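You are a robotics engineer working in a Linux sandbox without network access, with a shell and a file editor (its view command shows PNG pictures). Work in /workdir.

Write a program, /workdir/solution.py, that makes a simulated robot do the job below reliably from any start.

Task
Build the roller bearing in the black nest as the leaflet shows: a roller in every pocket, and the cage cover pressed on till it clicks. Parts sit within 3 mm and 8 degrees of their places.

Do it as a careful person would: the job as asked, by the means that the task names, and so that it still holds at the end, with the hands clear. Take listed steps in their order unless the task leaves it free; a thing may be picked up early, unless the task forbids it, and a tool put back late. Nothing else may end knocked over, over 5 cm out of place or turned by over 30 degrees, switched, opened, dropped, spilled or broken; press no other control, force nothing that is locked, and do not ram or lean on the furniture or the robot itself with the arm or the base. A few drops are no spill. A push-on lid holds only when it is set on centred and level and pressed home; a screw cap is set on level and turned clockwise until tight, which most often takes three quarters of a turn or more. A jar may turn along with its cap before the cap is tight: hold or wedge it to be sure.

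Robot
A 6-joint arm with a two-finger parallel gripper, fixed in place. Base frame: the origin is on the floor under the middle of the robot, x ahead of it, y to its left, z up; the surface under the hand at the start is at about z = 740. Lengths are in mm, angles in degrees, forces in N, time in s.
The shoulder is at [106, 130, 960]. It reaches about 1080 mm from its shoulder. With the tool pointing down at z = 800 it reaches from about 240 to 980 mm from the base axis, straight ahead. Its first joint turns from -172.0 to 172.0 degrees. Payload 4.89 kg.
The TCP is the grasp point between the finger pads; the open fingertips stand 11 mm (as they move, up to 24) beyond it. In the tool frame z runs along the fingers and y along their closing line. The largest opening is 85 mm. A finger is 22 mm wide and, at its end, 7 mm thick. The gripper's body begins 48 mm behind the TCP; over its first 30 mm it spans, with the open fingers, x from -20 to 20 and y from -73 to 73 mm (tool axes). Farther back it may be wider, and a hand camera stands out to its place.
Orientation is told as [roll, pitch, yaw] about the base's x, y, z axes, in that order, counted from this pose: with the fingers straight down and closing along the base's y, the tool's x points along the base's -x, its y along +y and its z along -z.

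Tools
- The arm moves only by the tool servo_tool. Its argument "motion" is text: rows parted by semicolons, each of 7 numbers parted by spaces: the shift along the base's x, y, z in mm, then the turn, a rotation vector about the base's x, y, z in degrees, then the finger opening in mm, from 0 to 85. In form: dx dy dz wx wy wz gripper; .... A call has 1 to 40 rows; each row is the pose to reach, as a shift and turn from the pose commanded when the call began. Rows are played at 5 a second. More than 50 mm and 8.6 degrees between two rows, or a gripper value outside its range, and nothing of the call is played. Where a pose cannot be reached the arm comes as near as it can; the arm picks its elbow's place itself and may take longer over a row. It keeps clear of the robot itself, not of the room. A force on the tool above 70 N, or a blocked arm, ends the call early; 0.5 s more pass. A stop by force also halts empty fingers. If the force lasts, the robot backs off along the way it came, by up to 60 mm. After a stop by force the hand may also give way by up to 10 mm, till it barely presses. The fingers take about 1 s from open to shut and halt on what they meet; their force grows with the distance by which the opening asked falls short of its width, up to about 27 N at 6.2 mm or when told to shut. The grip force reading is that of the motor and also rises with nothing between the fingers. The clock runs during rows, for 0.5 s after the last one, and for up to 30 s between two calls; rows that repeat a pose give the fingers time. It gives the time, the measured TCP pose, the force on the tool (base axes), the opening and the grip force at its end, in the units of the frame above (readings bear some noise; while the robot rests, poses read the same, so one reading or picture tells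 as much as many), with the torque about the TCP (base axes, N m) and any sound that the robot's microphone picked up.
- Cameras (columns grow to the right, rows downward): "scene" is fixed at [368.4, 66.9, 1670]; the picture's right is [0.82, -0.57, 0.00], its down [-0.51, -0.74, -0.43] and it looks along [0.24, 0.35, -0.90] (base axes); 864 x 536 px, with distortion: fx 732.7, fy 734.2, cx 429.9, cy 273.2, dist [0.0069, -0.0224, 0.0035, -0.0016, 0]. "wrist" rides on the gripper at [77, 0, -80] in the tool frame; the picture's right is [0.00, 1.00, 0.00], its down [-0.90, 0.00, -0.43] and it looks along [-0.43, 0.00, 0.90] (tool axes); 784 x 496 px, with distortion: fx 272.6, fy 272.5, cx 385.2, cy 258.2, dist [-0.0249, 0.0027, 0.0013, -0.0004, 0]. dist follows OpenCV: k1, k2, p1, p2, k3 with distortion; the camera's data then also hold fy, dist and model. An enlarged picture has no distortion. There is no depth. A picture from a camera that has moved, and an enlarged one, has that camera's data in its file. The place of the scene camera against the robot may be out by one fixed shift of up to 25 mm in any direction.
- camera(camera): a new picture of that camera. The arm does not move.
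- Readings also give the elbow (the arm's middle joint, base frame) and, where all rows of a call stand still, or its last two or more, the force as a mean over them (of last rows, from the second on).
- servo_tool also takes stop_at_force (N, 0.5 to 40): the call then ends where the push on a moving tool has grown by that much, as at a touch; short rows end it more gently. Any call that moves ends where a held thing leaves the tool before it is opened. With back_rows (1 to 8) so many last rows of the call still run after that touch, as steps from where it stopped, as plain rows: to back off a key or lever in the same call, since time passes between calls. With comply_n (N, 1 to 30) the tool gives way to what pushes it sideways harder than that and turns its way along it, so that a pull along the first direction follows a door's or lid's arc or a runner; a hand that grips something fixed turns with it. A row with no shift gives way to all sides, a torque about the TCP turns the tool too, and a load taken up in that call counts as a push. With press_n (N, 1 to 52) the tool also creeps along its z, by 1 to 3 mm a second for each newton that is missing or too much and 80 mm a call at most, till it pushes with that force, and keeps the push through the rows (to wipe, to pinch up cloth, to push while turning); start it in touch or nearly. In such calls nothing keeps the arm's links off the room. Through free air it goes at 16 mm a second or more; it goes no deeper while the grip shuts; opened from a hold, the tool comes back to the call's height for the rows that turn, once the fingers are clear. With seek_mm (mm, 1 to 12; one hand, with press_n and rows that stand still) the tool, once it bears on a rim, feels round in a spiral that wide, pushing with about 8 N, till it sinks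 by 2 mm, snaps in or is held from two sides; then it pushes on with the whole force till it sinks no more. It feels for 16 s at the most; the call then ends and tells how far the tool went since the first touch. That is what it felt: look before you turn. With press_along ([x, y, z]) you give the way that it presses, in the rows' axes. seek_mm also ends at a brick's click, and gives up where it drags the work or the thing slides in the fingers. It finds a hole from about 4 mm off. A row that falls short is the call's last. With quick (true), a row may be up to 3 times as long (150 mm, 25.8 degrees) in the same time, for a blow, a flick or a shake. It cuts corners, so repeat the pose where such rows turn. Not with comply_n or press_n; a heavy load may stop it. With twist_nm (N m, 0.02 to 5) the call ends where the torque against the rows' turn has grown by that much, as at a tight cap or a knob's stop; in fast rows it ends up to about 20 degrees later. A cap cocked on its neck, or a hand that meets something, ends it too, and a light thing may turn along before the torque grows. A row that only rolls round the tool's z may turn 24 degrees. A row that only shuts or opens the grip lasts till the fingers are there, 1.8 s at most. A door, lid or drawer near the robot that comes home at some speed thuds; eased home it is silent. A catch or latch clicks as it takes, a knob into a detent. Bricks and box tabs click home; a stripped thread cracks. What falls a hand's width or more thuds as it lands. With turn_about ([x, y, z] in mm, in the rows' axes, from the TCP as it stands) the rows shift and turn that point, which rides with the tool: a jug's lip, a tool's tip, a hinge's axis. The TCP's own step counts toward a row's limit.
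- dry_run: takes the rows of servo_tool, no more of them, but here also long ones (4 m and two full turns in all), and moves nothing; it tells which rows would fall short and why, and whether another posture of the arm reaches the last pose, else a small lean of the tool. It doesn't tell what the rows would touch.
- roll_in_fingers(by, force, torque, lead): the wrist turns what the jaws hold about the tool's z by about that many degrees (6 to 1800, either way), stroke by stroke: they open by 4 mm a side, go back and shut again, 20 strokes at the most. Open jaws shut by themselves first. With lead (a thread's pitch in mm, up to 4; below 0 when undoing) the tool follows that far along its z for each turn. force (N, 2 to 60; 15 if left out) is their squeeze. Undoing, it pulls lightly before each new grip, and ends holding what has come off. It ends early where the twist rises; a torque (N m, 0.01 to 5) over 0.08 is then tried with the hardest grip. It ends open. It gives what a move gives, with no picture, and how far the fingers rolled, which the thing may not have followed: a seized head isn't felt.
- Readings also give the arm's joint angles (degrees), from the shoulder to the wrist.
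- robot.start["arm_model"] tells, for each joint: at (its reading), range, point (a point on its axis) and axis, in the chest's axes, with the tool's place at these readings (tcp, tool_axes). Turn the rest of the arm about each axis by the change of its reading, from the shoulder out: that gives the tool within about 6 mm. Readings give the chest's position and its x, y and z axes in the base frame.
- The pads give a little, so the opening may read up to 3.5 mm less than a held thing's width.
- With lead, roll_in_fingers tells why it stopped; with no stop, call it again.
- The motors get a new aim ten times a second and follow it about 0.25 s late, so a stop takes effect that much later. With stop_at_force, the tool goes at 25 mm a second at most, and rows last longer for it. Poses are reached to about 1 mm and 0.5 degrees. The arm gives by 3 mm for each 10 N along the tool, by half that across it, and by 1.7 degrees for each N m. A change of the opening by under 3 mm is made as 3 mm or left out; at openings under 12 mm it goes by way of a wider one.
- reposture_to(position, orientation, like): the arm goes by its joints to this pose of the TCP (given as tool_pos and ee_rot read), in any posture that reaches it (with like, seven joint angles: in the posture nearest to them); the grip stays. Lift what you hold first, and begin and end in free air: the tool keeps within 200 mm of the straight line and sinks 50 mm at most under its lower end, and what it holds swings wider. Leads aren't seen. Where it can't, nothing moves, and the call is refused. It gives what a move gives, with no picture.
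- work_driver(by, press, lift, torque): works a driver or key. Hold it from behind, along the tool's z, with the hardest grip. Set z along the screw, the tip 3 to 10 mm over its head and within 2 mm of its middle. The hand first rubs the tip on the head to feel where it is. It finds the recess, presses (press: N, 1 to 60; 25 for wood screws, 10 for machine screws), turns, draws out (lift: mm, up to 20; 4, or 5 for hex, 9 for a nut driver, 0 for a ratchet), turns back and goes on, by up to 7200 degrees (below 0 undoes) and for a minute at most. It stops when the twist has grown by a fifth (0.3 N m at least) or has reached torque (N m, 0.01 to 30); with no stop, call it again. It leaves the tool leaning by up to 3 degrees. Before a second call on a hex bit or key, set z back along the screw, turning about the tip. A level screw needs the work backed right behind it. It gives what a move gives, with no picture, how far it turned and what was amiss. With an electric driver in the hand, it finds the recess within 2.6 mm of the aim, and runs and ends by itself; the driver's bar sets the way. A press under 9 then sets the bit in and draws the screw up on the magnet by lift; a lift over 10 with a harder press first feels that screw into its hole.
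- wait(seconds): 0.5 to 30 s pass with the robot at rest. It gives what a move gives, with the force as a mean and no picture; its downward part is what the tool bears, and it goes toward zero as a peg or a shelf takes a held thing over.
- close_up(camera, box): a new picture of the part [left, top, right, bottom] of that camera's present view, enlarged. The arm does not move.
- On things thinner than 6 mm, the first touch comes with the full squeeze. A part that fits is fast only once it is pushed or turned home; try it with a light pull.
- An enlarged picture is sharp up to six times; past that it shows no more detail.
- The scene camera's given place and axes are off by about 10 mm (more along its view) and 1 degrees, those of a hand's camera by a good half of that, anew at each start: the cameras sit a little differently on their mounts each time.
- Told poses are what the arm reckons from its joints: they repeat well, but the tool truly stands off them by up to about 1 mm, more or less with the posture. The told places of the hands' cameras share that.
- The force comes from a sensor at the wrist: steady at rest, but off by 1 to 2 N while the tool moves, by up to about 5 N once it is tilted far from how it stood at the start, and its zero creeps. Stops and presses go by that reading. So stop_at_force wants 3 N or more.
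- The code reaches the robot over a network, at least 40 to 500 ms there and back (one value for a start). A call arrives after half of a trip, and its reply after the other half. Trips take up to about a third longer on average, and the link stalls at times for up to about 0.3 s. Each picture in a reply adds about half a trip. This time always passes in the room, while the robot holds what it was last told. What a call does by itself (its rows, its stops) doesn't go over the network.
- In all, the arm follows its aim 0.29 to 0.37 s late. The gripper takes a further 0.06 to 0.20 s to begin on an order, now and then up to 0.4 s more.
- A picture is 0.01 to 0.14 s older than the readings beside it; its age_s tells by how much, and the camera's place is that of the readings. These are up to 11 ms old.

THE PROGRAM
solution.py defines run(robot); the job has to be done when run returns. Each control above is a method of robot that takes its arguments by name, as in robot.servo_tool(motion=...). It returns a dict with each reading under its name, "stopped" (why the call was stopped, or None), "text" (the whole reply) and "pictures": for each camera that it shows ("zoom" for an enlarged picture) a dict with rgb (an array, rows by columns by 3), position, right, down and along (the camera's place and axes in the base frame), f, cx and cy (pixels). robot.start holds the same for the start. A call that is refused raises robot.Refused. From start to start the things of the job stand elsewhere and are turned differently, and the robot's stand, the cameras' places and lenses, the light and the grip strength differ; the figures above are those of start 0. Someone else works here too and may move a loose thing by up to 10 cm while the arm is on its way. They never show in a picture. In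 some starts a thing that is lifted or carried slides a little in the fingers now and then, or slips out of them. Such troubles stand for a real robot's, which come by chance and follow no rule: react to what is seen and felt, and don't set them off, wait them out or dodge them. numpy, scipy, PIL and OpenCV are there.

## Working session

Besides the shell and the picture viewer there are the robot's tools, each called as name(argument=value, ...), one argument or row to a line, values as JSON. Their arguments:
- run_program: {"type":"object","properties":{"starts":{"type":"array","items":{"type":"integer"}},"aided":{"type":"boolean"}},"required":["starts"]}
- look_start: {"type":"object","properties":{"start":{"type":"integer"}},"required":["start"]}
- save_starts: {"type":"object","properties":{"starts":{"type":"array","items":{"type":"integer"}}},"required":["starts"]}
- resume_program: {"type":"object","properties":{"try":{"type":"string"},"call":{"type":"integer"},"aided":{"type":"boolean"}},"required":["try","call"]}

Start 0 reads:
time_s: 0.0
tool_pos: [559.4, -35.2, 1078.7]
ee_rot: [0.0, 0.0, 0.0]
contact_force: [0.0, 0.0, 0.0]
torque: [0.0, 0.0, 0.0]
finger_gap: 85.1
finger_force: 0.0
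joint angles: [-19.6, -0.6, 0.0, 100.0, 99.4, 90.0, -19.6]
elbow: [58.1, 7.9, 1385.1]
chest position: [0.0, 0.1, 960.2]
chest axes: [[1.0, 0.0, 0.0], [0.0, 1.0, 0.0], [0.0, 0.0, 1.0]]
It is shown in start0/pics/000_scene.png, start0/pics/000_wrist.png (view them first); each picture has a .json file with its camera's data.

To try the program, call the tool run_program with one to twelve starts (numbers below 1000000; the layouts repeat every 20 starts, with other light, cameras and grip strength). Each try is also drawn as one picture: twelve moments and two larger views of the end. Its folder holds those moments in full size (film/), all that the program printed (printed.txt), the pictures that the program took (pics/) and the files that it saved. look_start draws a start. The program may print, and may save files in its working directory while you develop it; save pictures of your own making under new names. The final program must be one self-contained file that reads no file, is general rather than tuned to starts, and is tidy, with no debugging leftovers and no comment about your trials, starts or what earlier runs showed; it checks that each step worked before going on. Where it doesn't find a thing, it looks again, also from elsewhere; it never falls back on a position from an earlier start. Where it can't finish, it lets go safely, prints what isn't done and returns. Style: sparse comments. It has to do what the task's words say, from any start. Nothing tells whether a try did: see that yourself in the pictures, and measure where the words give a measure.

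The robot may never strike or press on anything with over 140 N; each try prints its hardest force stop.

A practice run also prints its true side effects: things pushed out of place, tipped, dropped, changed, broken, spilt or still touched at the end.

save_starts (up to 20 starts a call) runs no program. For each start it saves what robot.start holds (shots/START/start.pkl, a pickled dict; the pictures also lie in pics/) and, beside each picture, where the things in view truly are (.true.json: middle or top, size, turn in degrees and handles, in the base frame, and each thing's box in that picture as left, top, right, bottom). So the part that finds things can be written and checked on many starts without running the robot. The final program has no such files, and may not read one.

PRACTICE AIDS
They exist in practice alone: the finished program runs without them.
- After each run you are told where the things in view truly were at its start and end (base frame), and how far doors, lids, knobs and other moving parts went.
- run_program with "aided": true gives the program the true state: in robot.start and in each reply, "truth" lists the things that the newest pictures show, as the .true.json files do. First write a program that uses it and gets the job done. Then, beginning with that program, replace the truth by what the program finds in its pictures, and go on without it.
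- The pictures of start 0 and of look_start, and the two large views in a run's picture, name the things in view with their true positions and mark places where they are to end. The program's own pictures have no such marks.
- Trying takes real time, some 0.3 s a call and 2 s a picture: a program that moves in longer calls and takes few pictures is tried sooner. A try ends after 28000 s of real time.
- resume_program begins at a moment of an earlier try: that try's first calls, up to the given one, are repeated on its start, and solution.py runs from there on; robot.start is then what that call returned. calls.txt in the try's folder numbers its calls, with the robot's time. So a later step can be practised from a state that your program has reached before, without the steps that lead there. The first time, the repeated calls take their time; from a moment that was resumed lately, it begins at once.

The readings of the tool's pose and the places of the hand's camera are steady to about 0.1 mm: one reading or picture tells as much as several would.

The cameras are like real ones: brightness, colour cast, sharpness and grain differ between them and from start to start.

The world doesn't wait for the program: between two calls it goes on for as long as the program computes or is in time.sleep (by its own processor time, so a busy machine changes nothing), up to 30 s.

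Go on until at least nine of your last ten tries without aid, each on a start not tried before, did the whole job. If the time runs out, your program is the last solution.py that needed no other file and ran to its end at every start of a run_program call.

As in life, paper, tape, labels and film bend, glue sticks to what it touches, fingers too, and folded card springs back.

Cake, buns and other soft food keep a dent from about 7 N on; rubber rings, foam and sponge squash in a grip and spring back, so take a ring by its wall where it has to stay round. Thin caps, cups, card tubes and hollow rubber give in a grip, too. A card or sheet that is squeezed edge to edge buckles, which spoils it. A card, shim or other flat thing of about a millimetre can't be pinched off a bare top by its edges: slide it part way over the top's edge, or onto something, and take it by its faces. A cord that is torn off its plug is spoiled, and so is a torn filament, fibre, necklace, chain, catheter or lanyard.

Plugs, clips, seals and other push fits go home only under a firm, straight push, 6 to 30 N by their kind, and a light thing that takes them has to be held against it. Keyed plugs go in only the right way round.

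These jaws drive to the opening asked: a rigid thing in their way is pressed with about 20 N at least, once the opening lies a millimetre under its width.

```bash
cd /workdir; ls -laR . | head -50; cat start0/pics/*.json; nproc; free -g; python3 -V; pip list 2>/dev/null | head -50
```

```text
.:
total 16
drwxr-xr-x  4 agent agent 4096 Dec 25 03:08 .
drwxr-xr-x 22 root  root  4096 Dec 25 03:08 ..
drwxr-xr-x  2 agent agent 4096 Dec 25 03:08 pics
drwxr-xr-x  3 agent agent 4096 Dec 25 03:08 start0

./pics:
total 8
drwxr-xr-x 2 agent agent 4096 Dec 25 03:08 .
drwxr-xr-x 4 agent agent 4096 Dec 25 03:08 ..

./start0:
total 12
drwxr-xr-x 3 agent agent 4096 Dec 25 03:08 .
drwxr-xr-x 4 agent agent 4096 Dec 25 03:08 ..
drwxr-xr-x 2 agent agent 4096 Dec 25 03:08 pics

./start0/pics:
total 1132
drwxr-xr-x 2 agent agent   4096 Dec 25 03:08 .
drwxr-xr-x 3 agent agent   4096 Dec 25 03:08 ..
-rw-r--r-- 1 agent agent    274 Jan  1  1970 000_scene.json
-rw-r--r-- 1 agent agent 598064 Jan  1  1970 000_scene.png
-rw-r--r-- 1 agent agent    272 Jan  1  1970 000_wrist.json
-rw-r--r-- 1 agent agent 540302 Jan  1  1970 000_wrist.png
{"position": [368.4, 66.9, 1670.0], "right": [0.8233, -0.5677, 0.0], "down": [-0.5127, -0.7435, -0.4293], "along": [0.2437, 0.3535, -0.9031], "f": 732.7, "cx": 429.9, "cy": 273.2, "fy": 734.2, "dist": [0.0069, -0.0224, 0.0035, -0.0016, 0], "model": "radial", "age_s": 0.086}{"position": [482.8, -35.4, 1158.3], "right": [0.0016, 1.0, 0.0009], "down": [0.9031, -0.0019, 0.4294], "along": [0.4294, 0.0001, -0.9031], "f": 272.6, "cx": 385.2, "cy": 258.2, "fy": 272.5, "dist": [-0.0249, 0.0027, 0.0013, -0.0004, 0], "model": "radial", "age_s": 0.037}2
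               total        used        free      shared  buff/cache   available
Mem:               3           0           3           0           0           3
Swap:              0           0           0
Python 3.13.15
```

View /workdir/start0/pics/000_scene.png

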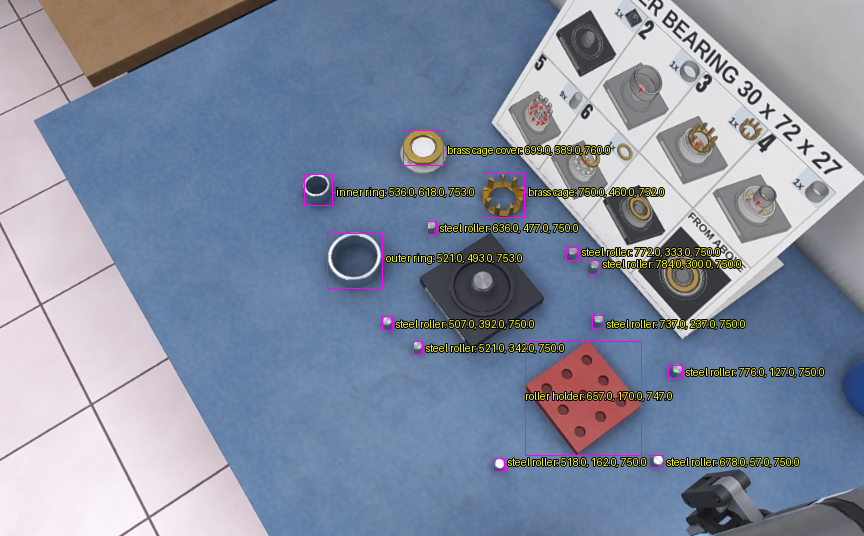

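View /workdir/start0/pics/000_wrist.png

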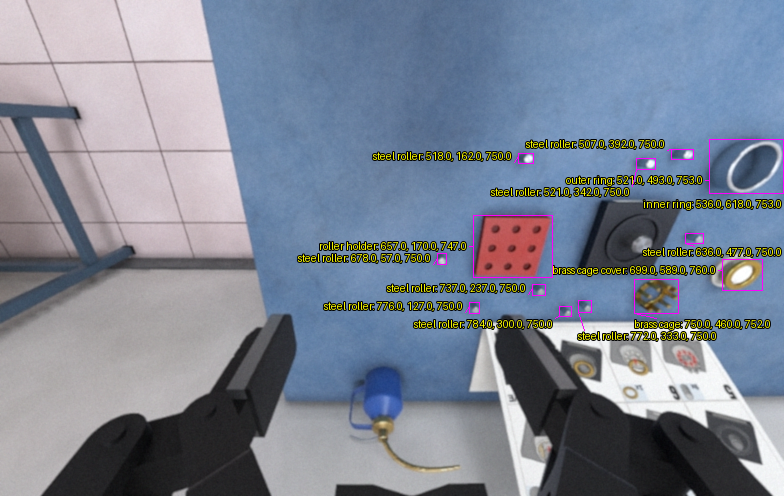

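save_starts(
  starts=[0,1,2,3,4,5,6,7,8,9,10,11,12,13,14,15,16,17,18,19],
)

```text
shots/0: start.pkl, pics/000_scene.true.json, pics/000_wrist.true.json
shots/1: start.pkl, pics/000_scene.true.json, pics/000_wrist.true.json
shots/2: start.pkl, pics/000_scene.true.json, pics/000_wrist.true.json
shots/3: start.pkl, pics/000_scene.true.json, pics/000_wrist.true.json
shots/4: start.pkl, pics/000_scene.true.json, pics/000_wrist.true.json
shots/5: start.pkl, pics/000_scene.true.json, pics/000_wrist.true.json
shots/6: start.pkl, pics/000_scene.true.json, pics/000_wrist.true.json
shots/7: start.pkl, pics/000_scene.true.json, pics/000_wrist.true.json
shots/8: start.pkl, pics/000_scene.true.json, pics/000_wrist.true.json
shots/9: start.pkl, pics/000_scene.true.json, pics/000_wrist.true.json
shots/10: start.pkl, pics/000_scene.true.json, pics/000_wrist.true.json
shots/11: start.pkl, pics/000_scene.true.json, pics/000_wrist.true.json
shots/12: start.pkl, pics/000_scene.true.json, pics/000_wrist.true.json
shots/13: start.pkl, pics/000_scene.true.json, pics/000_wrist.true.json
shots/14: start.pkl, pics/000_scene.true.json, pics/000_wrist.true.json
shots/15: start.pkl, pics/000_scene.true.json, pics/000_wrist.true.json
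shots/16: start.pkl, pics/000_scene.true.json, pics/000_wrist.true.json
shots/17: start.pkl, pics/000_scene.true.json, pics/000_wrist.true.json
shots/18: start.pkl, pics/000_scene.true.json, pics/000_wrist.true.json
shots/19: start.pkl, pics/000_scene.true.json, pics/000_wrist.true.json
```

```bash
cd /workdir; python3 -c "
import numpy, scipy, PIL, cv2
print(numpy.__version__, scipy.__version__, PIL.__version__, cv2.__version__)"; ls -R shots | head -30; python3 -c "import torch" ; python3 -c "import sklearn"; python3 -c "import matplotlib"; which gcc g++ cc
```

```text
2.3.5 1.16.1 12.3.0 4.12.0
shots:
0
1
10
11
12
13
14
15
16
17
18
19
2
3
4
5
6
7
8
9

shots/0:
pics
start.pkl

shots/0/pics:
000_scene.json
000_scene.png
000_scene.true.jsonTraceback (most recent call last):
  File "<string>", line 1, in <module>
    import torch
ModuleNotFoundError: No module named 'torch'
Traceback (most recent call last):
  File "<string>", line 1, in <module>
    import sklearn
ModuleNotFoundError: No module named 'sklearn'
Traceback (most recent call last):
  File "<string>", line 1, in <module>
    import matplotlib
ModuleNotFoundError: No module named 'matplotlib'
which: no gcc in (/usr/local/sbin:/usr/local/bin:/usr/sbin:/usr/bin:/sbin:/bin)
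which: no g++ in (/usr/local/sbin:/usr/local/bin:/usr/sbin:/usr/bin:/sbin:/bin)
which: no cc in (/usr/local/sbin:/usr/local/bin:/usr/sbin:/usr/bin:/sbin:/bin)
```

```bash
cd /workdir; cat shots/0/pics/000_scene.true.json; echo; python3 -c "
import pickle
d=pickle.load(open('shots/0/start.pkl','rb'))
for k,v in d.items():
    if k=='pictures':
        for c,p in v.items():
            print(c,{a:(b if a!='rgb' else b.shape) for a,b in p.items()})
    else: print(k,repr(v))
"
mkdir -p v; python3 -c "
import cv2,numpy as np
for j in range(5):
    ims=[cv2.imread(f'shots/{i}/pics/000_scene.png') for i in range(4*j,4*j+4)]
    cv2.imwrite(f'v/sc{j}.png',np.vstack([np.hstack(ims[:2]),np.hstack(ims[2:])]))
"
```

```text
{"time_s": 0.0, "things": [{"name": "outer ring", "centre": [521.0, 493.0, 753.0], "size": [72.0, 72.0, 27.0], "yaw": -20.0, "tilt": 0, "foot_top_z": [740.0, 767.0], "box": [327, 233, 382, 288]}, {"name": "inner ring", "centre": [536.0, 618.0, 753.0], "size": [37.0, 37.0, 27.0], "yaw": 179.0, "tilt": 0, "foot_top_z": [740.0, 767.0], "box": [304, 174, 332, 205]}, {"name": "brass cage", "centre": [750.0, 460.0, 752.0], "size": [58.0, 58.0, 24.0], "yaw": -164.0, "tilt": 0, "foot_top_z": [740.0, 764.0], "box": [483, 173, 524, 217]}, {"name": "steel roller", "centre": [507.0, 392.0, 750.0], "size": [12.0, 12.0, 20.0], "yaw": 33.0, "tilt": 0, "foot_top_z": [740.0, 760.0], "box": [382, 316, 392, 330]}, {"name": "steel roller", "centre": [737.0, 237.0, 750.0], "size": [12.0, 12.0, 20.0], "yaw": -80.0, "tilt": 0, "foot_top_z": [740.0, 760.0], "box": [592, 315, 603, 328]}, {"name": "steel roller", "centre": [521.0, 342.0, 750.0], "size": [12.0, 12.0, 20.0], "yaw": -32.0, "tilt": 0, "foot_top_z": [740.0, 760.0], "box": [413, 341, 422, 354]}, {"name": "steel roller", "centre":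 [776.0, 127.0, 750.0], "size": [12.0, 12.0, 20.0], "yaw": 26.0, "tilt": 0, "foot_top_z": [740.0, 760.0], "box": [668, 365, 682, 378]}, {"name": "steel roller", "centre": [784.0, 300.0, 750.0], "size": [12.0, 12.0, 20.0], "yaw": -161.0, "tilt": 0, "foot_top_z": [740.0, 760.0], "box": [587, 260, 599, 274]}, {"name": "steel roller", "centre": [518.0, 162.0, 750.0], "size": [12.0, 12.0, 20.0], "yaw": -60.0, "tilt": 0, "foot_top_z": [740.0, 760.0], "box": [493, 458, 504, 471]}, {"name": "steel roller", "centre": [772.0, 333.0, 750.0], "size": [12.0, 12.0, 20.0], "yaw": -32.0, "tilt": 0, "foot_top_z": [740.0, 760.0], "box": [566, 247, 578, 260]}, {"name": "steel roller", "centre": [636.0, 477.0, 750.0], "size": [12.0, 12.0, 20.0], "yaw": 92.0, "tilt": 0, "foot_top_z": [740.0, 760.0], "box": [427, 221, 436, 234]}, {"name": "steel roller", "centre": [678.0, 57.0, 750.0], "size": [12.0, 12.0, 20.0], "yaw": 4.0, "tilt": 0, "foot_top_z": [740.0, 760.0], "box": [649, 455, 663, 467]}, {"name": "brass cage cover", "centre": [699.0, 589.0, 760.0], "size": [58.0, 58.0, 6.0], "yaw": -121.0, "tilt": 0, "foot_top_z": [757.0, 763.0], "box": [403, 130, 443, 165]}, {"name": "roller holder", "centre": [657.0, 170.0, 747.0], "size": [104.0, 104.0, 14.0], "yaw": -90.0, "tilt": 0, "foot_top_z": [740.0, 754.0], "box": [525, 341, 641, 455]}]}
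stopped None
text 'time_s: 0.0\ntool_pos: [559.4, -35.2, 1078.7]\nee_rot: [0.0, 0.0, 0.0]\ncontact_force: [0.0, 0.0, 0.0]\ntorque: [0.0, 0.0, 0.0]\nfinger_gap: 85.1\nfinger_force: 0.0\njoint angles: [-19.6, -0.6, 0.0, 100.0, 99.4, 90.0, -19.6]\nelbow: [58.1, 7.9, 1385.1]\nchest position: [0.0, 0.1, 960.2]\nchest axes: [[1.0, 0.0, 0.0], [0.0, 1.0, 0.0], [0.0, 0.0, 1.0]]'
time_s 0.0
tool_pos [559.4, -35.2, 1078.7]
ee_rot [0.0, 0.0, 0.0]
contact_force [0.0, 0.0, 0.0]
torque [0.0, 0.0, 0.0]
finger_gap 85.1
finger_force 0.0
joint angles [-19.6, -0.6, 0.0, 100.0, 99.4, 90.0, -19.6]
elbow [58.1, 7.9, 1385.1]
chest position [0.0, 0.1, 960.2]
chest axes [[1.0, 0.0, 0.0], [0.0, 1.0, 0.0], [0.0, 0.0, 1.0]]
scene {'position': array([ 368.4,   66.9, 1670. ]), 'right': array([ 0.8233, -0.5677,  0.    ]), 'down': array([-0.5127, -0.7435, -0.4293]), 'along': array([ 0.2437,  0.3535, -0.9031]), 'f': 732.7, 'cx': 429.9, 'cy': 273.2, 'fy': 734.2, 'dist': array([ 0.0069, -0.0224,  0.0035, -0.0016,  0.    ]), 'model': 'radial', 'age_s': 0.086, 'rgb': (536, 864, 3)}
wrist {'position': array([ 482.8,  -35.4, 1158.3]), 'right': array([1.6e-03, 1.0e+00, 9.0e-04]), 'down': array([ 0.9031, -0.0019,  0.4294]), 'along': array([ 4.294e-01,  1.000e-04, -9.031e-01]), 'f': 272.6, 'cx': 385.2, 'cy': 258.2, 'fy': 272.5, 'dist': array([-0.0249,  0.0027,  0.0013, -0.0004,  0.    ]), 'model': 'radial', 'age_s': 0.037, 'rgb': (496, 784, 3)}
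arm_model {'at': [-19.59, -0.57, 0.0, 100.02, 99.42, 89.99, -19.57], 'range': [[-170.0, 170.0], [-95.0, 112.0], [0.0, 0.0], [2.0, 164.0], [-66.0, 273.0], [-170.0, 170.0], [-175.0, 175.0]], 'point': [[60.0, 0.0, 0.0], [106.3, 130.0, 0.0], [106.3, 130.0, 0.0], [58.3, 8.0, 425.0], [422.6, -121.6, 360.7], [465.2, -2.0, 360.7], [559.4, -35.5, 260.6]], 'axis': [[0.0, 0.0, 1.0], [0.3353, 0.9421, 0.0], [0.0, 0.0, 0.0], [0.3353, 0.9421, 0.0], [-0.3353, -0.9421, 0.0], [-0.9421, 0.3353, 0.0004], [-0.0003, 0.0002, -1.0]], 'slides': [False, False, False, False, False, False, False], 'tcp': [559.4, -35.4, 118.6], 'tool_axes': [[-1.0, 0.0003, 0.0003], [0.0003, 1.0, 0.0002], [-0.0003, 0.0002, -1.0]]}
```

View /workdir/v/sc0.png

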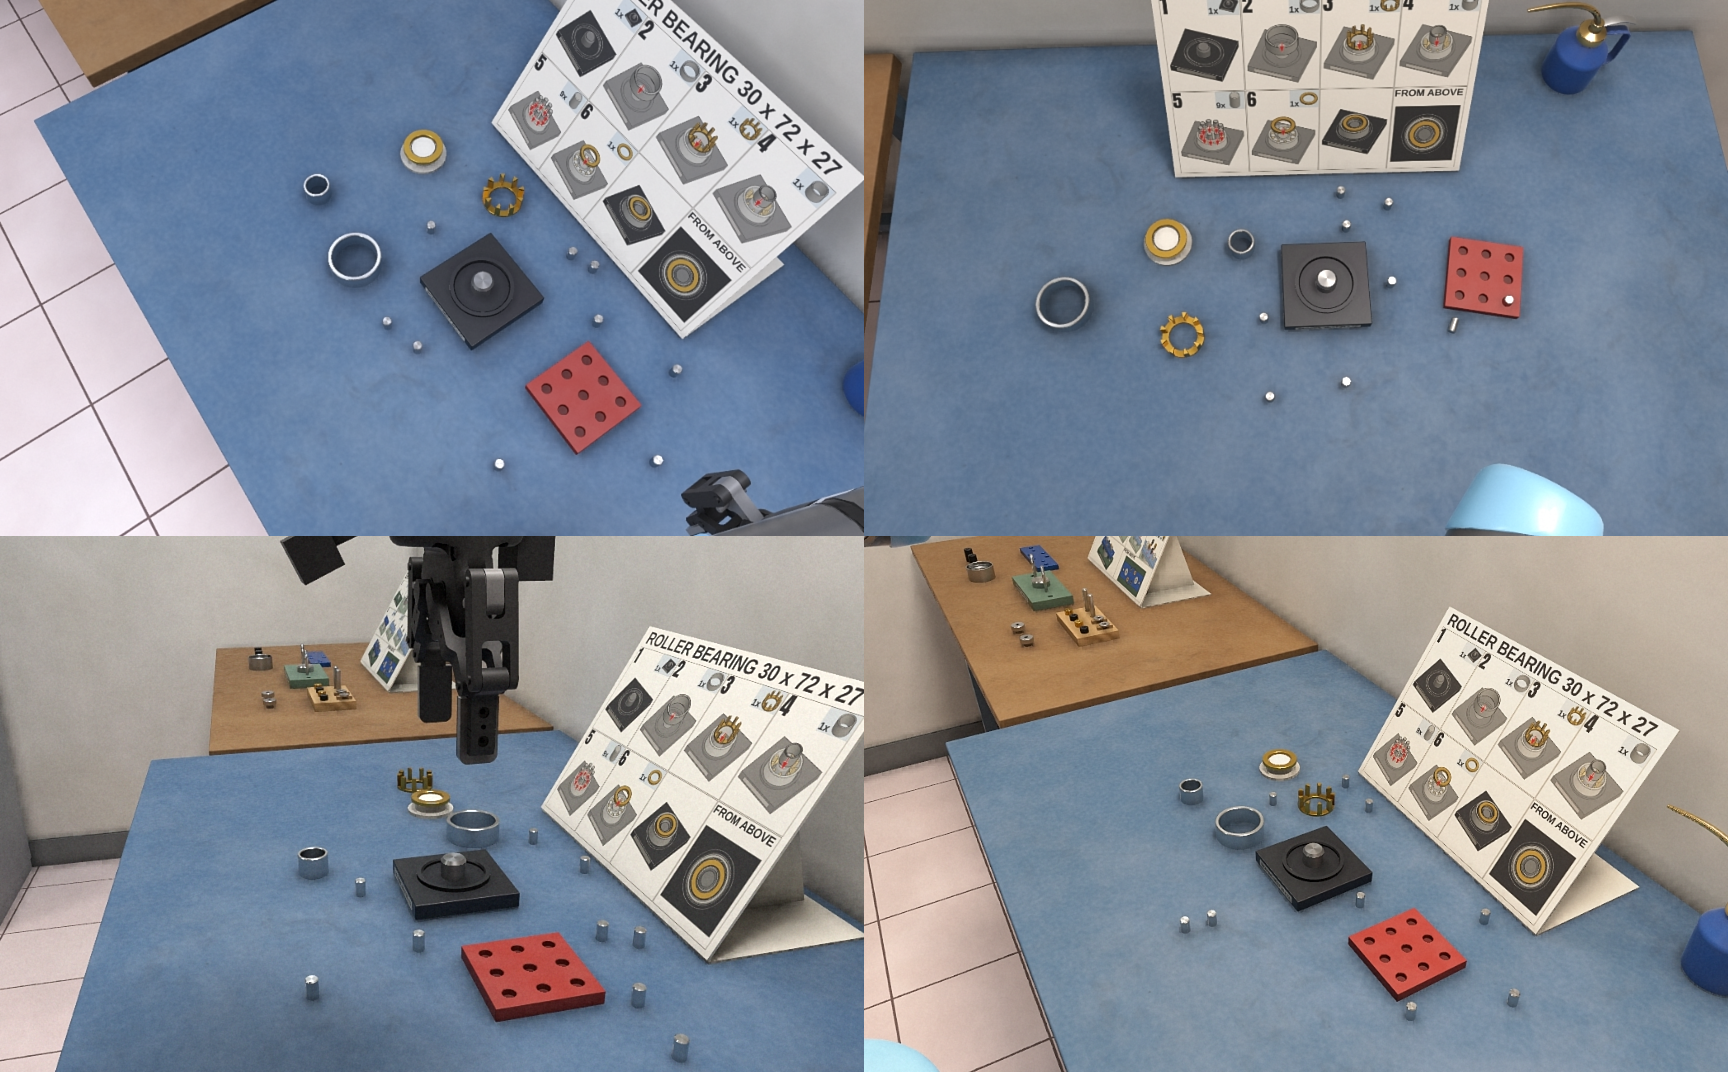

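View /workdir/v/sc1.png

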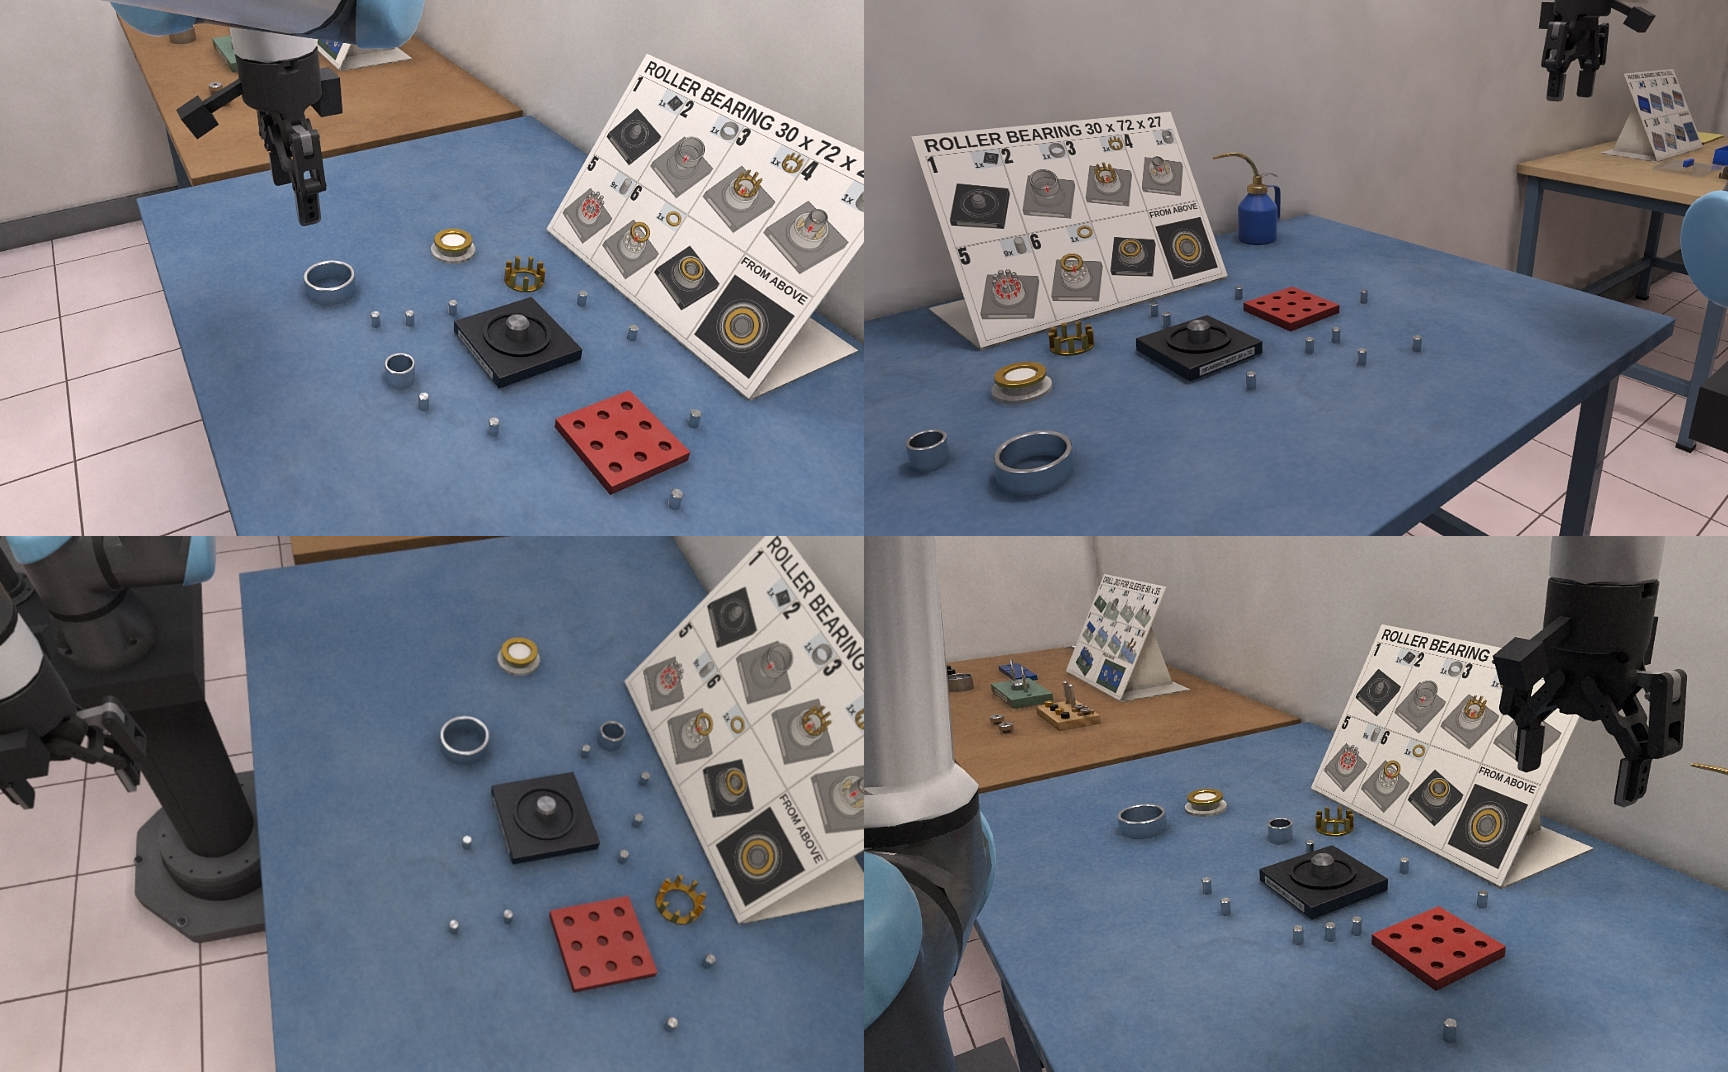

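```bash
cd /workdir; python3 -c "
import json,pickle,collections
for i in range(20):
    d=pickle.load(open(f'shots/{i}/start.pkl','rb'))
    t=json.load(open(f'shots/{i}/pics/000_scene.true.json'))['things']
    print(i,d['tool_pos'],d['ee_rot'],d['chest position'],d['pictures']['scene']['position'],d['pictures']['scene']['rgb'].shape, d['pictures']['wrist']['rgb'].shape,d['pictures']['wrist']['f'])
    c=collections.Counter(x['name'] for x in t)
    print('   rollers',c['steel roller'], set((x['tilt'],tuple(x['foot_top_z']),tuple(x['size'])) for x in t if x['name']=='steel roller'))
    print('   ',[(x['name'],x['centre'],x['size'][::2]) for x in t if x['name']!='steel roller'])
"
```

```text
0 [559.4, -35.2, 1078.7] [0.0, 0.0, 0.0] [0.0, 0.1, 960.2] [ 368.4   66.9 1670. ] (536, 864, 3) (496, 784, 3) 272.6
   rollers 9 {(0, (740.0, 760.0), (12.0, 12.0, 20.0))}
    [('outer ring', [521.0, 493.0, 753.0], [72.0, 27.0]), ('inner ring', [536.0, 618.0, 753.0], [37.0, 27.0]), ('brass cage', [750.0, 460.0, 752.0], [58.0, 24.0]), ('brass cage cover', [699.0, 589.0, 760.0], [58.0, 6.0]), ('roller holder', [657.0, 170.0, 747.0], [104.0, 14.0])]
1 [200.0, 462.9, 1046.1] [0.0, 0.0, 0.0] [-0.0, 0.1, 960.1] [ 278.6  430.8 1694.5] (536, 864, 3) (496, 784, 3) 272.6
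   rollers 9 {(0, (740.0, 760.0), (12.0, 12.0, 20.0)), (90, (738.0, 754.0), (12.0, 12.0, 20.0)), (0, (747.0, 767.0), (12.0, 12.0, 20.0))}
    [('outer ring', [574.0, 720.0, 753.0], [72.0, 27.0]), ('inner ring', [651.0, 476.0, 753.0], [37.0, 27.0]), ('brass cage', [524.0, 559.0, 752.0], [58.0, 24.0]), ('brass cage cover', [662.0, 581.0, 760.0], [58.0, 6.0])]
2 [541.9, 44.8, 1030.1] [0.0, 0.1, 0.1] [0.0, 0.0, 959.9] [ 435.3 -390.5 1134.9] (536, 864, 3) (496, 784, 3) 272.6
   rollers 9 {(0, (740.0, 760.0), (12.0, 12.0, 20.0))}
    [('outer ring', [705.0, 501.0, 753.0], [72.0, 27.0]), ('inner ring', [483.0, 447.0, 753.0], [37.0, 27.0]), ('brass cage', [676.0, 718.0, 752.0], [58.0, 24.0]), ('brass cage cover', [674.0, 611.0, 760.0], [58.0, 6.0]), ('roller holder', [657.0, 170.0, 747.0], [104.0, 14.0]), ('bearing nest', [637.0, 360.0, 761.0], [120.0, 43.0])]
3 [86.0, 472.2, 1045.5] [0.0, 0.0, 0.0] [0.1, -0.0, 960.1] [ 163.5 -333.  1409.3] (536, 864, 3) (496, 784, 3) 272.6
   rollers 9 {(0, (740.0, 760.0), (12.0, 12.0, 20.0))}
    [('outer ring', [536.0, 436.0, 753.0], [72.0, 27.0]), ('inner ring', [510.0, 555.0, 753.0], [37.0, 27.0]), ('brass cage', [673.0, 442.0, 752.0], [58.0, 24.0]), ('brass cage cover', [673.0, 559.0, 760.0], [58.0, 6.0])]
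4 [339.5, 419.5, 997.2] [0.0, 0.0, 0.1] [0.1, -0.1, 960.2] [ 177.2 -244.7 1361.3] (536, 864, 3) (496, 784, 3) 272.6
   rollers 9 {(0, (740.0, 760.0), (12.0, 12.0, 20.0))}
    [('outer ring', [412.0, 580.0, 753.0], [72.0, 27.0]), ('inner ring', [428.0, 370.0, 753.0], [37.0, 27.0]), ('brass cage', [672.0, 479.0, 752.0], [58.0, 24.0]), ('brass cage cover', [614.0, 592.0, 760.0], [58.0, 6.0]), ('bearing nest', [587.0, 360.0, 761.0], [120.0, 43.0]), ('ring pedestal', [614.0, 592.0, 750.0], [68.0, 20.0]), ('roller holder', [607.0, 170.0, 747.0], [104.0, 14.0])]
5 [460.9, -90.7, 1073.4] [0.0, 0.0, 0.1] [0.0, -0.0, 960.0] [ -23.6  956.2 1165.5] (536, 864, 3) (496, 784, 3) 272.6
   rollers 9 {(0, (740.0, 760.0), (12.0, 12.0, 20.0))}
    [('outer ring', [579.0, 691.0, 753.0], [72.0, 27.0]), ('inner ring', [669.0, 760.0, 753.0], [37.0, 27.0]), ('brass cage', [818.0, 524.0, 752.0], [58.0, 24.0]), ('brass cage cover', [749.0, 627.0, 760.0], [58.0, 6.0])]
6 [552.4, 93.8, 1056.1] [0.0, 0.0, -0.1] [-0.1, 0.0, 960.0] [ 982.1  342.4 1588.4] (536, 864, 3) (496, 784, 3) 272.6
   rollers 9 {(0, (740.0, 760.0), (12.0, 12.0, 20.0))}
    [('outer ring', [340.0, 508.0, 753.0], [72.0, 27.0]), ('inner ring', [376.0, 723.0, 753.0], [37.0, 27.0]), ('brass cage', [646.0, 722.0, 752.0], [58.0, 24.0]), ('brass cage cover', [186.0, 633.0, 760.0], [58.0, 6.0])]
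7 [590.4, -84.6, 1002.6] [0.0, 0.0, 0.0] [-0.0, -0.2, 959.9] [ 121.1 -407.8 1198.5] (536, 864, 3) (496, 784, 3) 272.6
   rollers 9 {(0, (740.0, 760.0), (12.0, 12.0, 20.0))}
    [('outer ring', [468.0, 568.0, 753.0], [72.0, 27.0]), ('inner ring', [619.0, 412.0, 753.0], [37.0, 27.0]), ('brass cage', [707.0, 395.0, 752.0], [58.0, 24.0]), ('brass cage cover', [584.0, 582.0, 760.0], [58.0, 6.0]), ('roller holder', [607.0, 70.0, 747.0], [104.0, 14.0]), ('oil can', [917.0, -110.0, 833.0], [186.0, 186.0]), ('bearing nest', [587.0, 260.0, 761.0], [120.0, 43.0])]
8 [437.3, 447.5, 995.1] [0.0, 0.0, 0.0] [0.1, 0.0, 959.9] [ 274.8 -328.7 1248.8] (536, 864, 3) (496, 784, 3) 272.6
   rollers 9 {(0, (740.0, 760.0), (12.0, 12.0, 20.0))}
    [('outer ring', [686.0, 725.0, 753.0], [72.0, 27.0]), ('inner ring', [560.0, 407.0, 753.0], [37.0, 27.0]), ('brass cage', [540.0, 496.0, 752.0], [58.0, 24.0]), ('brass cage cover', [768.0, 585.0, 760.0], [58.0, 6.0]), ('bearing nest', [687.0, 360.0, 761.0], [120.0, 43.0]), ('ring pedestal', [768.0, 585.0, 750.0], [68.0, 20.0])]
9 [477.7, 223.0, 1036.1] [0.0, 0.1, -0.1] [-0.0, -0.1, 960.0] [ 403.3 -371.3 1241.5] (536, 864, 3) (496, 784, 3) 272.6
   rollers 9 {(0, (740.0, 760.0), (12.0, 12.0, 20.0))}
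    [('outer ring', [467.0, 624.0, 753.0], [72.0, 27.0]), ('inner ring', [603.0, 596.0, 753.0], [37.0, 27.0]), ('brass cage', [765.0, 436.0, 752.0], [58.0, 24.0]), ('brass cage cover', [702.0, 634.0, 760.0], [58.0, 6.0]), ('roller holder', [657.0, 170.0, 747.0], [104.0, 14.0]), ('bearing nest', [637.0, 360.0, 761.0], [120.0, 43.0])]
10 [526.5, 14.2, 986.1] [0.0, 0.0, 0.0] [-0.2, 0.0, 960.0] [ 308.8  416.2 1727.9] (536, 864, 3) (496, 784, 3) 272.6
   rollers 9 {(0, (740.0, 760.0), (12.0, 12.0, 20.0))}
    [('outer ring', [600.0, 544.0, 753.0], [72.0, 27.0]), ('inner ring', [475.0, 404.0, 753.0], [37.0, 27.0]), ('brass cage', [486.0, 741.0, 752.0], [58.0, 24.0]), ('brass cage cover', [632.0, 655.0, 760.0], [58.0, 6.0]), ('roller holder', [607.0, 220.0, 747.0], [104.0, 14.0]), ('oil can', [917.0, 41.0, 833.0], [186.0, 186.0])]
11 [347.9, 347.0, 1009.1] [0.1, 0.1, -0.1] [0.1, 0.1, 960.0] [ 268.7 -234.2 1518.5] (536, 864, 3) (496, 784, 3) 272.6
   rollers 9 {(0, (740.0, 760.0), (12.0, 12.0, 20.0))}
    [('outer ring', [469.0, 277.0, 753.0], [72.0, 27.0]), ('inner ring', [675.0, 572.0, 753.0], [37.0, 27.0]), ('brass cage', [406.0, 463.0, 752.0], [58.0, 24.0]), ('brass cage cover', [604.0, 464.0, 760.0], [58.0, 6.0]), ('bearing nest', [587.0, 260.0, 761.0], [120.0, 43.0]), ('ring pedestal', [604.0, 464.0, 750.0], [68.0, 20.0])]
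12 [470.6, -332.2, 1071.4] [-0.1, 0.0, 0.0] [-0.1, 0.1, 960.0] [ -10.3 -766.2 1583.2] (536, 864, 3) (496, 784, 3) 272.6
   rollers 9 {(0, (740.0, 760.0), (12.0, 12.0, 20.0))}
    [('outer ring', [384.0, -431.0, 753.0], [72.0, 27.0]), ('inner ring', [576.0, -387.0, 753.0], [37.0, 27.0]), ('brass cage', [571.0, -726.0, 752.0], [58.0, 24.0]), ('brass cage cover', [737.0, -532.0, 760.0], [58.0, 6.0]), ('bearing nest', [493.0, -620.0, 761.0], [120.0, 43.0])]
13 [208.5, 595.4, 1055.1] [0.0, 0.0, 0.0] [-0.0, 0.1, 959.9] [ 110.9 -291.5 1328.9] (536, 864, 3) (496, 784, 3) 272.6
   rollers 9 {(0, (740.0, 760.0), (12.0, 12.0, 20.0))}
    [('outer ring', [572.0, 488.0, 753.0], [72.0, 27.0]), ('inner ring', [435.0, 528.0, 753.0], [37.0, 27.0]), ('brass cage', [697.0, 484.0, 752.0], [58.0, 24.0]), ('brass cage cover', [658.0, 603.0, 760.0], [58.0, 6.0])]
14 [177.6, 466.1, 1047.9] [0.0, 0.0, 0.0] [0.1, 0.0, 959.9] [ 109.2 -193.1 1401.6] (536, 864, 3) (496, 784, 3) 272.6
   rollers 9 {(0, (740.0, 760.0), (12.0, 12.0, 20.0))}
    [('outer ring', [582.0, 682.0, 753.0], [72.0, 27.0]), ('inner ring', [452.0, 281.0, 753.0], [37.0, 27.0]), ('brass cage', [485.0, 508.0, 752.0], [58.0, 24.0]), ('brass cage cover', [587.0, 461.0, 760.0], [58.0, 6.0])]
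15 [-52.3, 536.8, 1016.2] [0.1, -0.3, 0.2] [-0.1, -0.0, 959.8] [ 986.9  100.7 1404.5] (536, 864, 3) (496, 784, 3) 272.6
   rollers 9 {(0, (740.0, 760.0), (12.0, 12.0, 20.0))}
    [('outer ring', [287.0, 544.0, 753.0], [72.0, 27.0]), ('inner ring', [113.0, 508.0, 753.0], [37.0, 27.0]), ('brass cage', [537.0, 700.0, 752.0], [58.0, 24.0]), ('brass cage cover', [328.0, 674.0, 760.0], [58.0, 6.0])]
16 [351.6, 418.9, 986.9] [0.0, 0.0, 0.1] [-0.0, 0.0, 960.0] [ 389.  -372.7 1344.2] (536, 864, 3) (496, 784, 3) 272.6
   rollers 9 {(0, (740.0, 760.0), (12.0, 12.0, 20.0))}
    [('outer ring', [517.0, 460.0, 753.0], [72.0, 27.0]), ('inner ring', [664.0, 437.0, 753.0], [37.0, 27.0]), ('brass cage', [486.0, 113.0, 752.0], [58.0, 24.0]), ('brass cage cover', [594.0, 575.0, 760.0], [58.0, 6.0]), ('bearing nest', [587.0, 260.0, 761.0], [120.0, 43.0]), ('ring pedestal', [594.0, 575.0, 750.0], [68.0, 20.0])]
17 [531.4, 159.6, 1073.4] [0.0, 0.0, 0.0] [0.0, 0.1, 960.0] [ 153.1 -712.8 1409.9] (536, 864, 3) (496, 784, 3) 272.6
   rollers 9 {(0, (740.0, 760.0), (12.0, 12.0, 20.0))}
    [('outer ring', [608.0, 84.0, 753.0], [72.0, 27.0]), ('inner ring', [618.0, -86.0, 753.0], [37.0, 27.0]), ('brass cage', [582.0, -182.0, 752.0], [58.0, 24.0]), ('brass cage cover', [753.0, 179.0, 760.0], [58.0, 6.0]), ('ring pedestal', [753.0, 179.0, 750.0], [68.0, 20.0])]
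18 [90.1, 606.2, 1045.6] [0.1, 0.0, 0.0] [-0.0, 0.0, 959.9] [  99.7  -30.9 1588.3] (536, 864, 3) (496, 784, 3) 272.6
   rollers 9 {(0, (740.0, 760.0), (12.0, 12.0, 20.0))}
    [('outer ring', [454.0, 418.0, 753.0], [72.0, 27.0]), ('inner ring', [556.0, 468.0, 753.0], [37.0, 27.0]), ('brass cage', [756.0, 420.0, 752.0], [58.0, 24.0]), ('brass cage cover', [625.0, 601.0, 760.0], [58.0, 6.0])]
19 [439.7, -110.8, 1026.8] [0.0, -0.1, 0.0] [-0.1, 0.1, 960.1] [-225.6 -498.8 1137.9] (536, 864, 3) (496, 784, 3) 272.6
   rollers 9 {(0, (740.0, 760.0), (12.0, 12.0, 20.0))}
    [('outer ring', [533.0, -258.0, 753.0], [72.0, 27.0]), ('inner ring', [750.0, -231.0, 753.0], [37.0, 27.0]), ('brass cage', [794.0, -110.0, 752.0], [58.0, 24.0]), ('brass cage cover', [844.0, -295.0, 760.0], [58.0, 6.0]), ('bearing nest', [634.0, -337.0, 761.0], [120.0, 43.0])]
```

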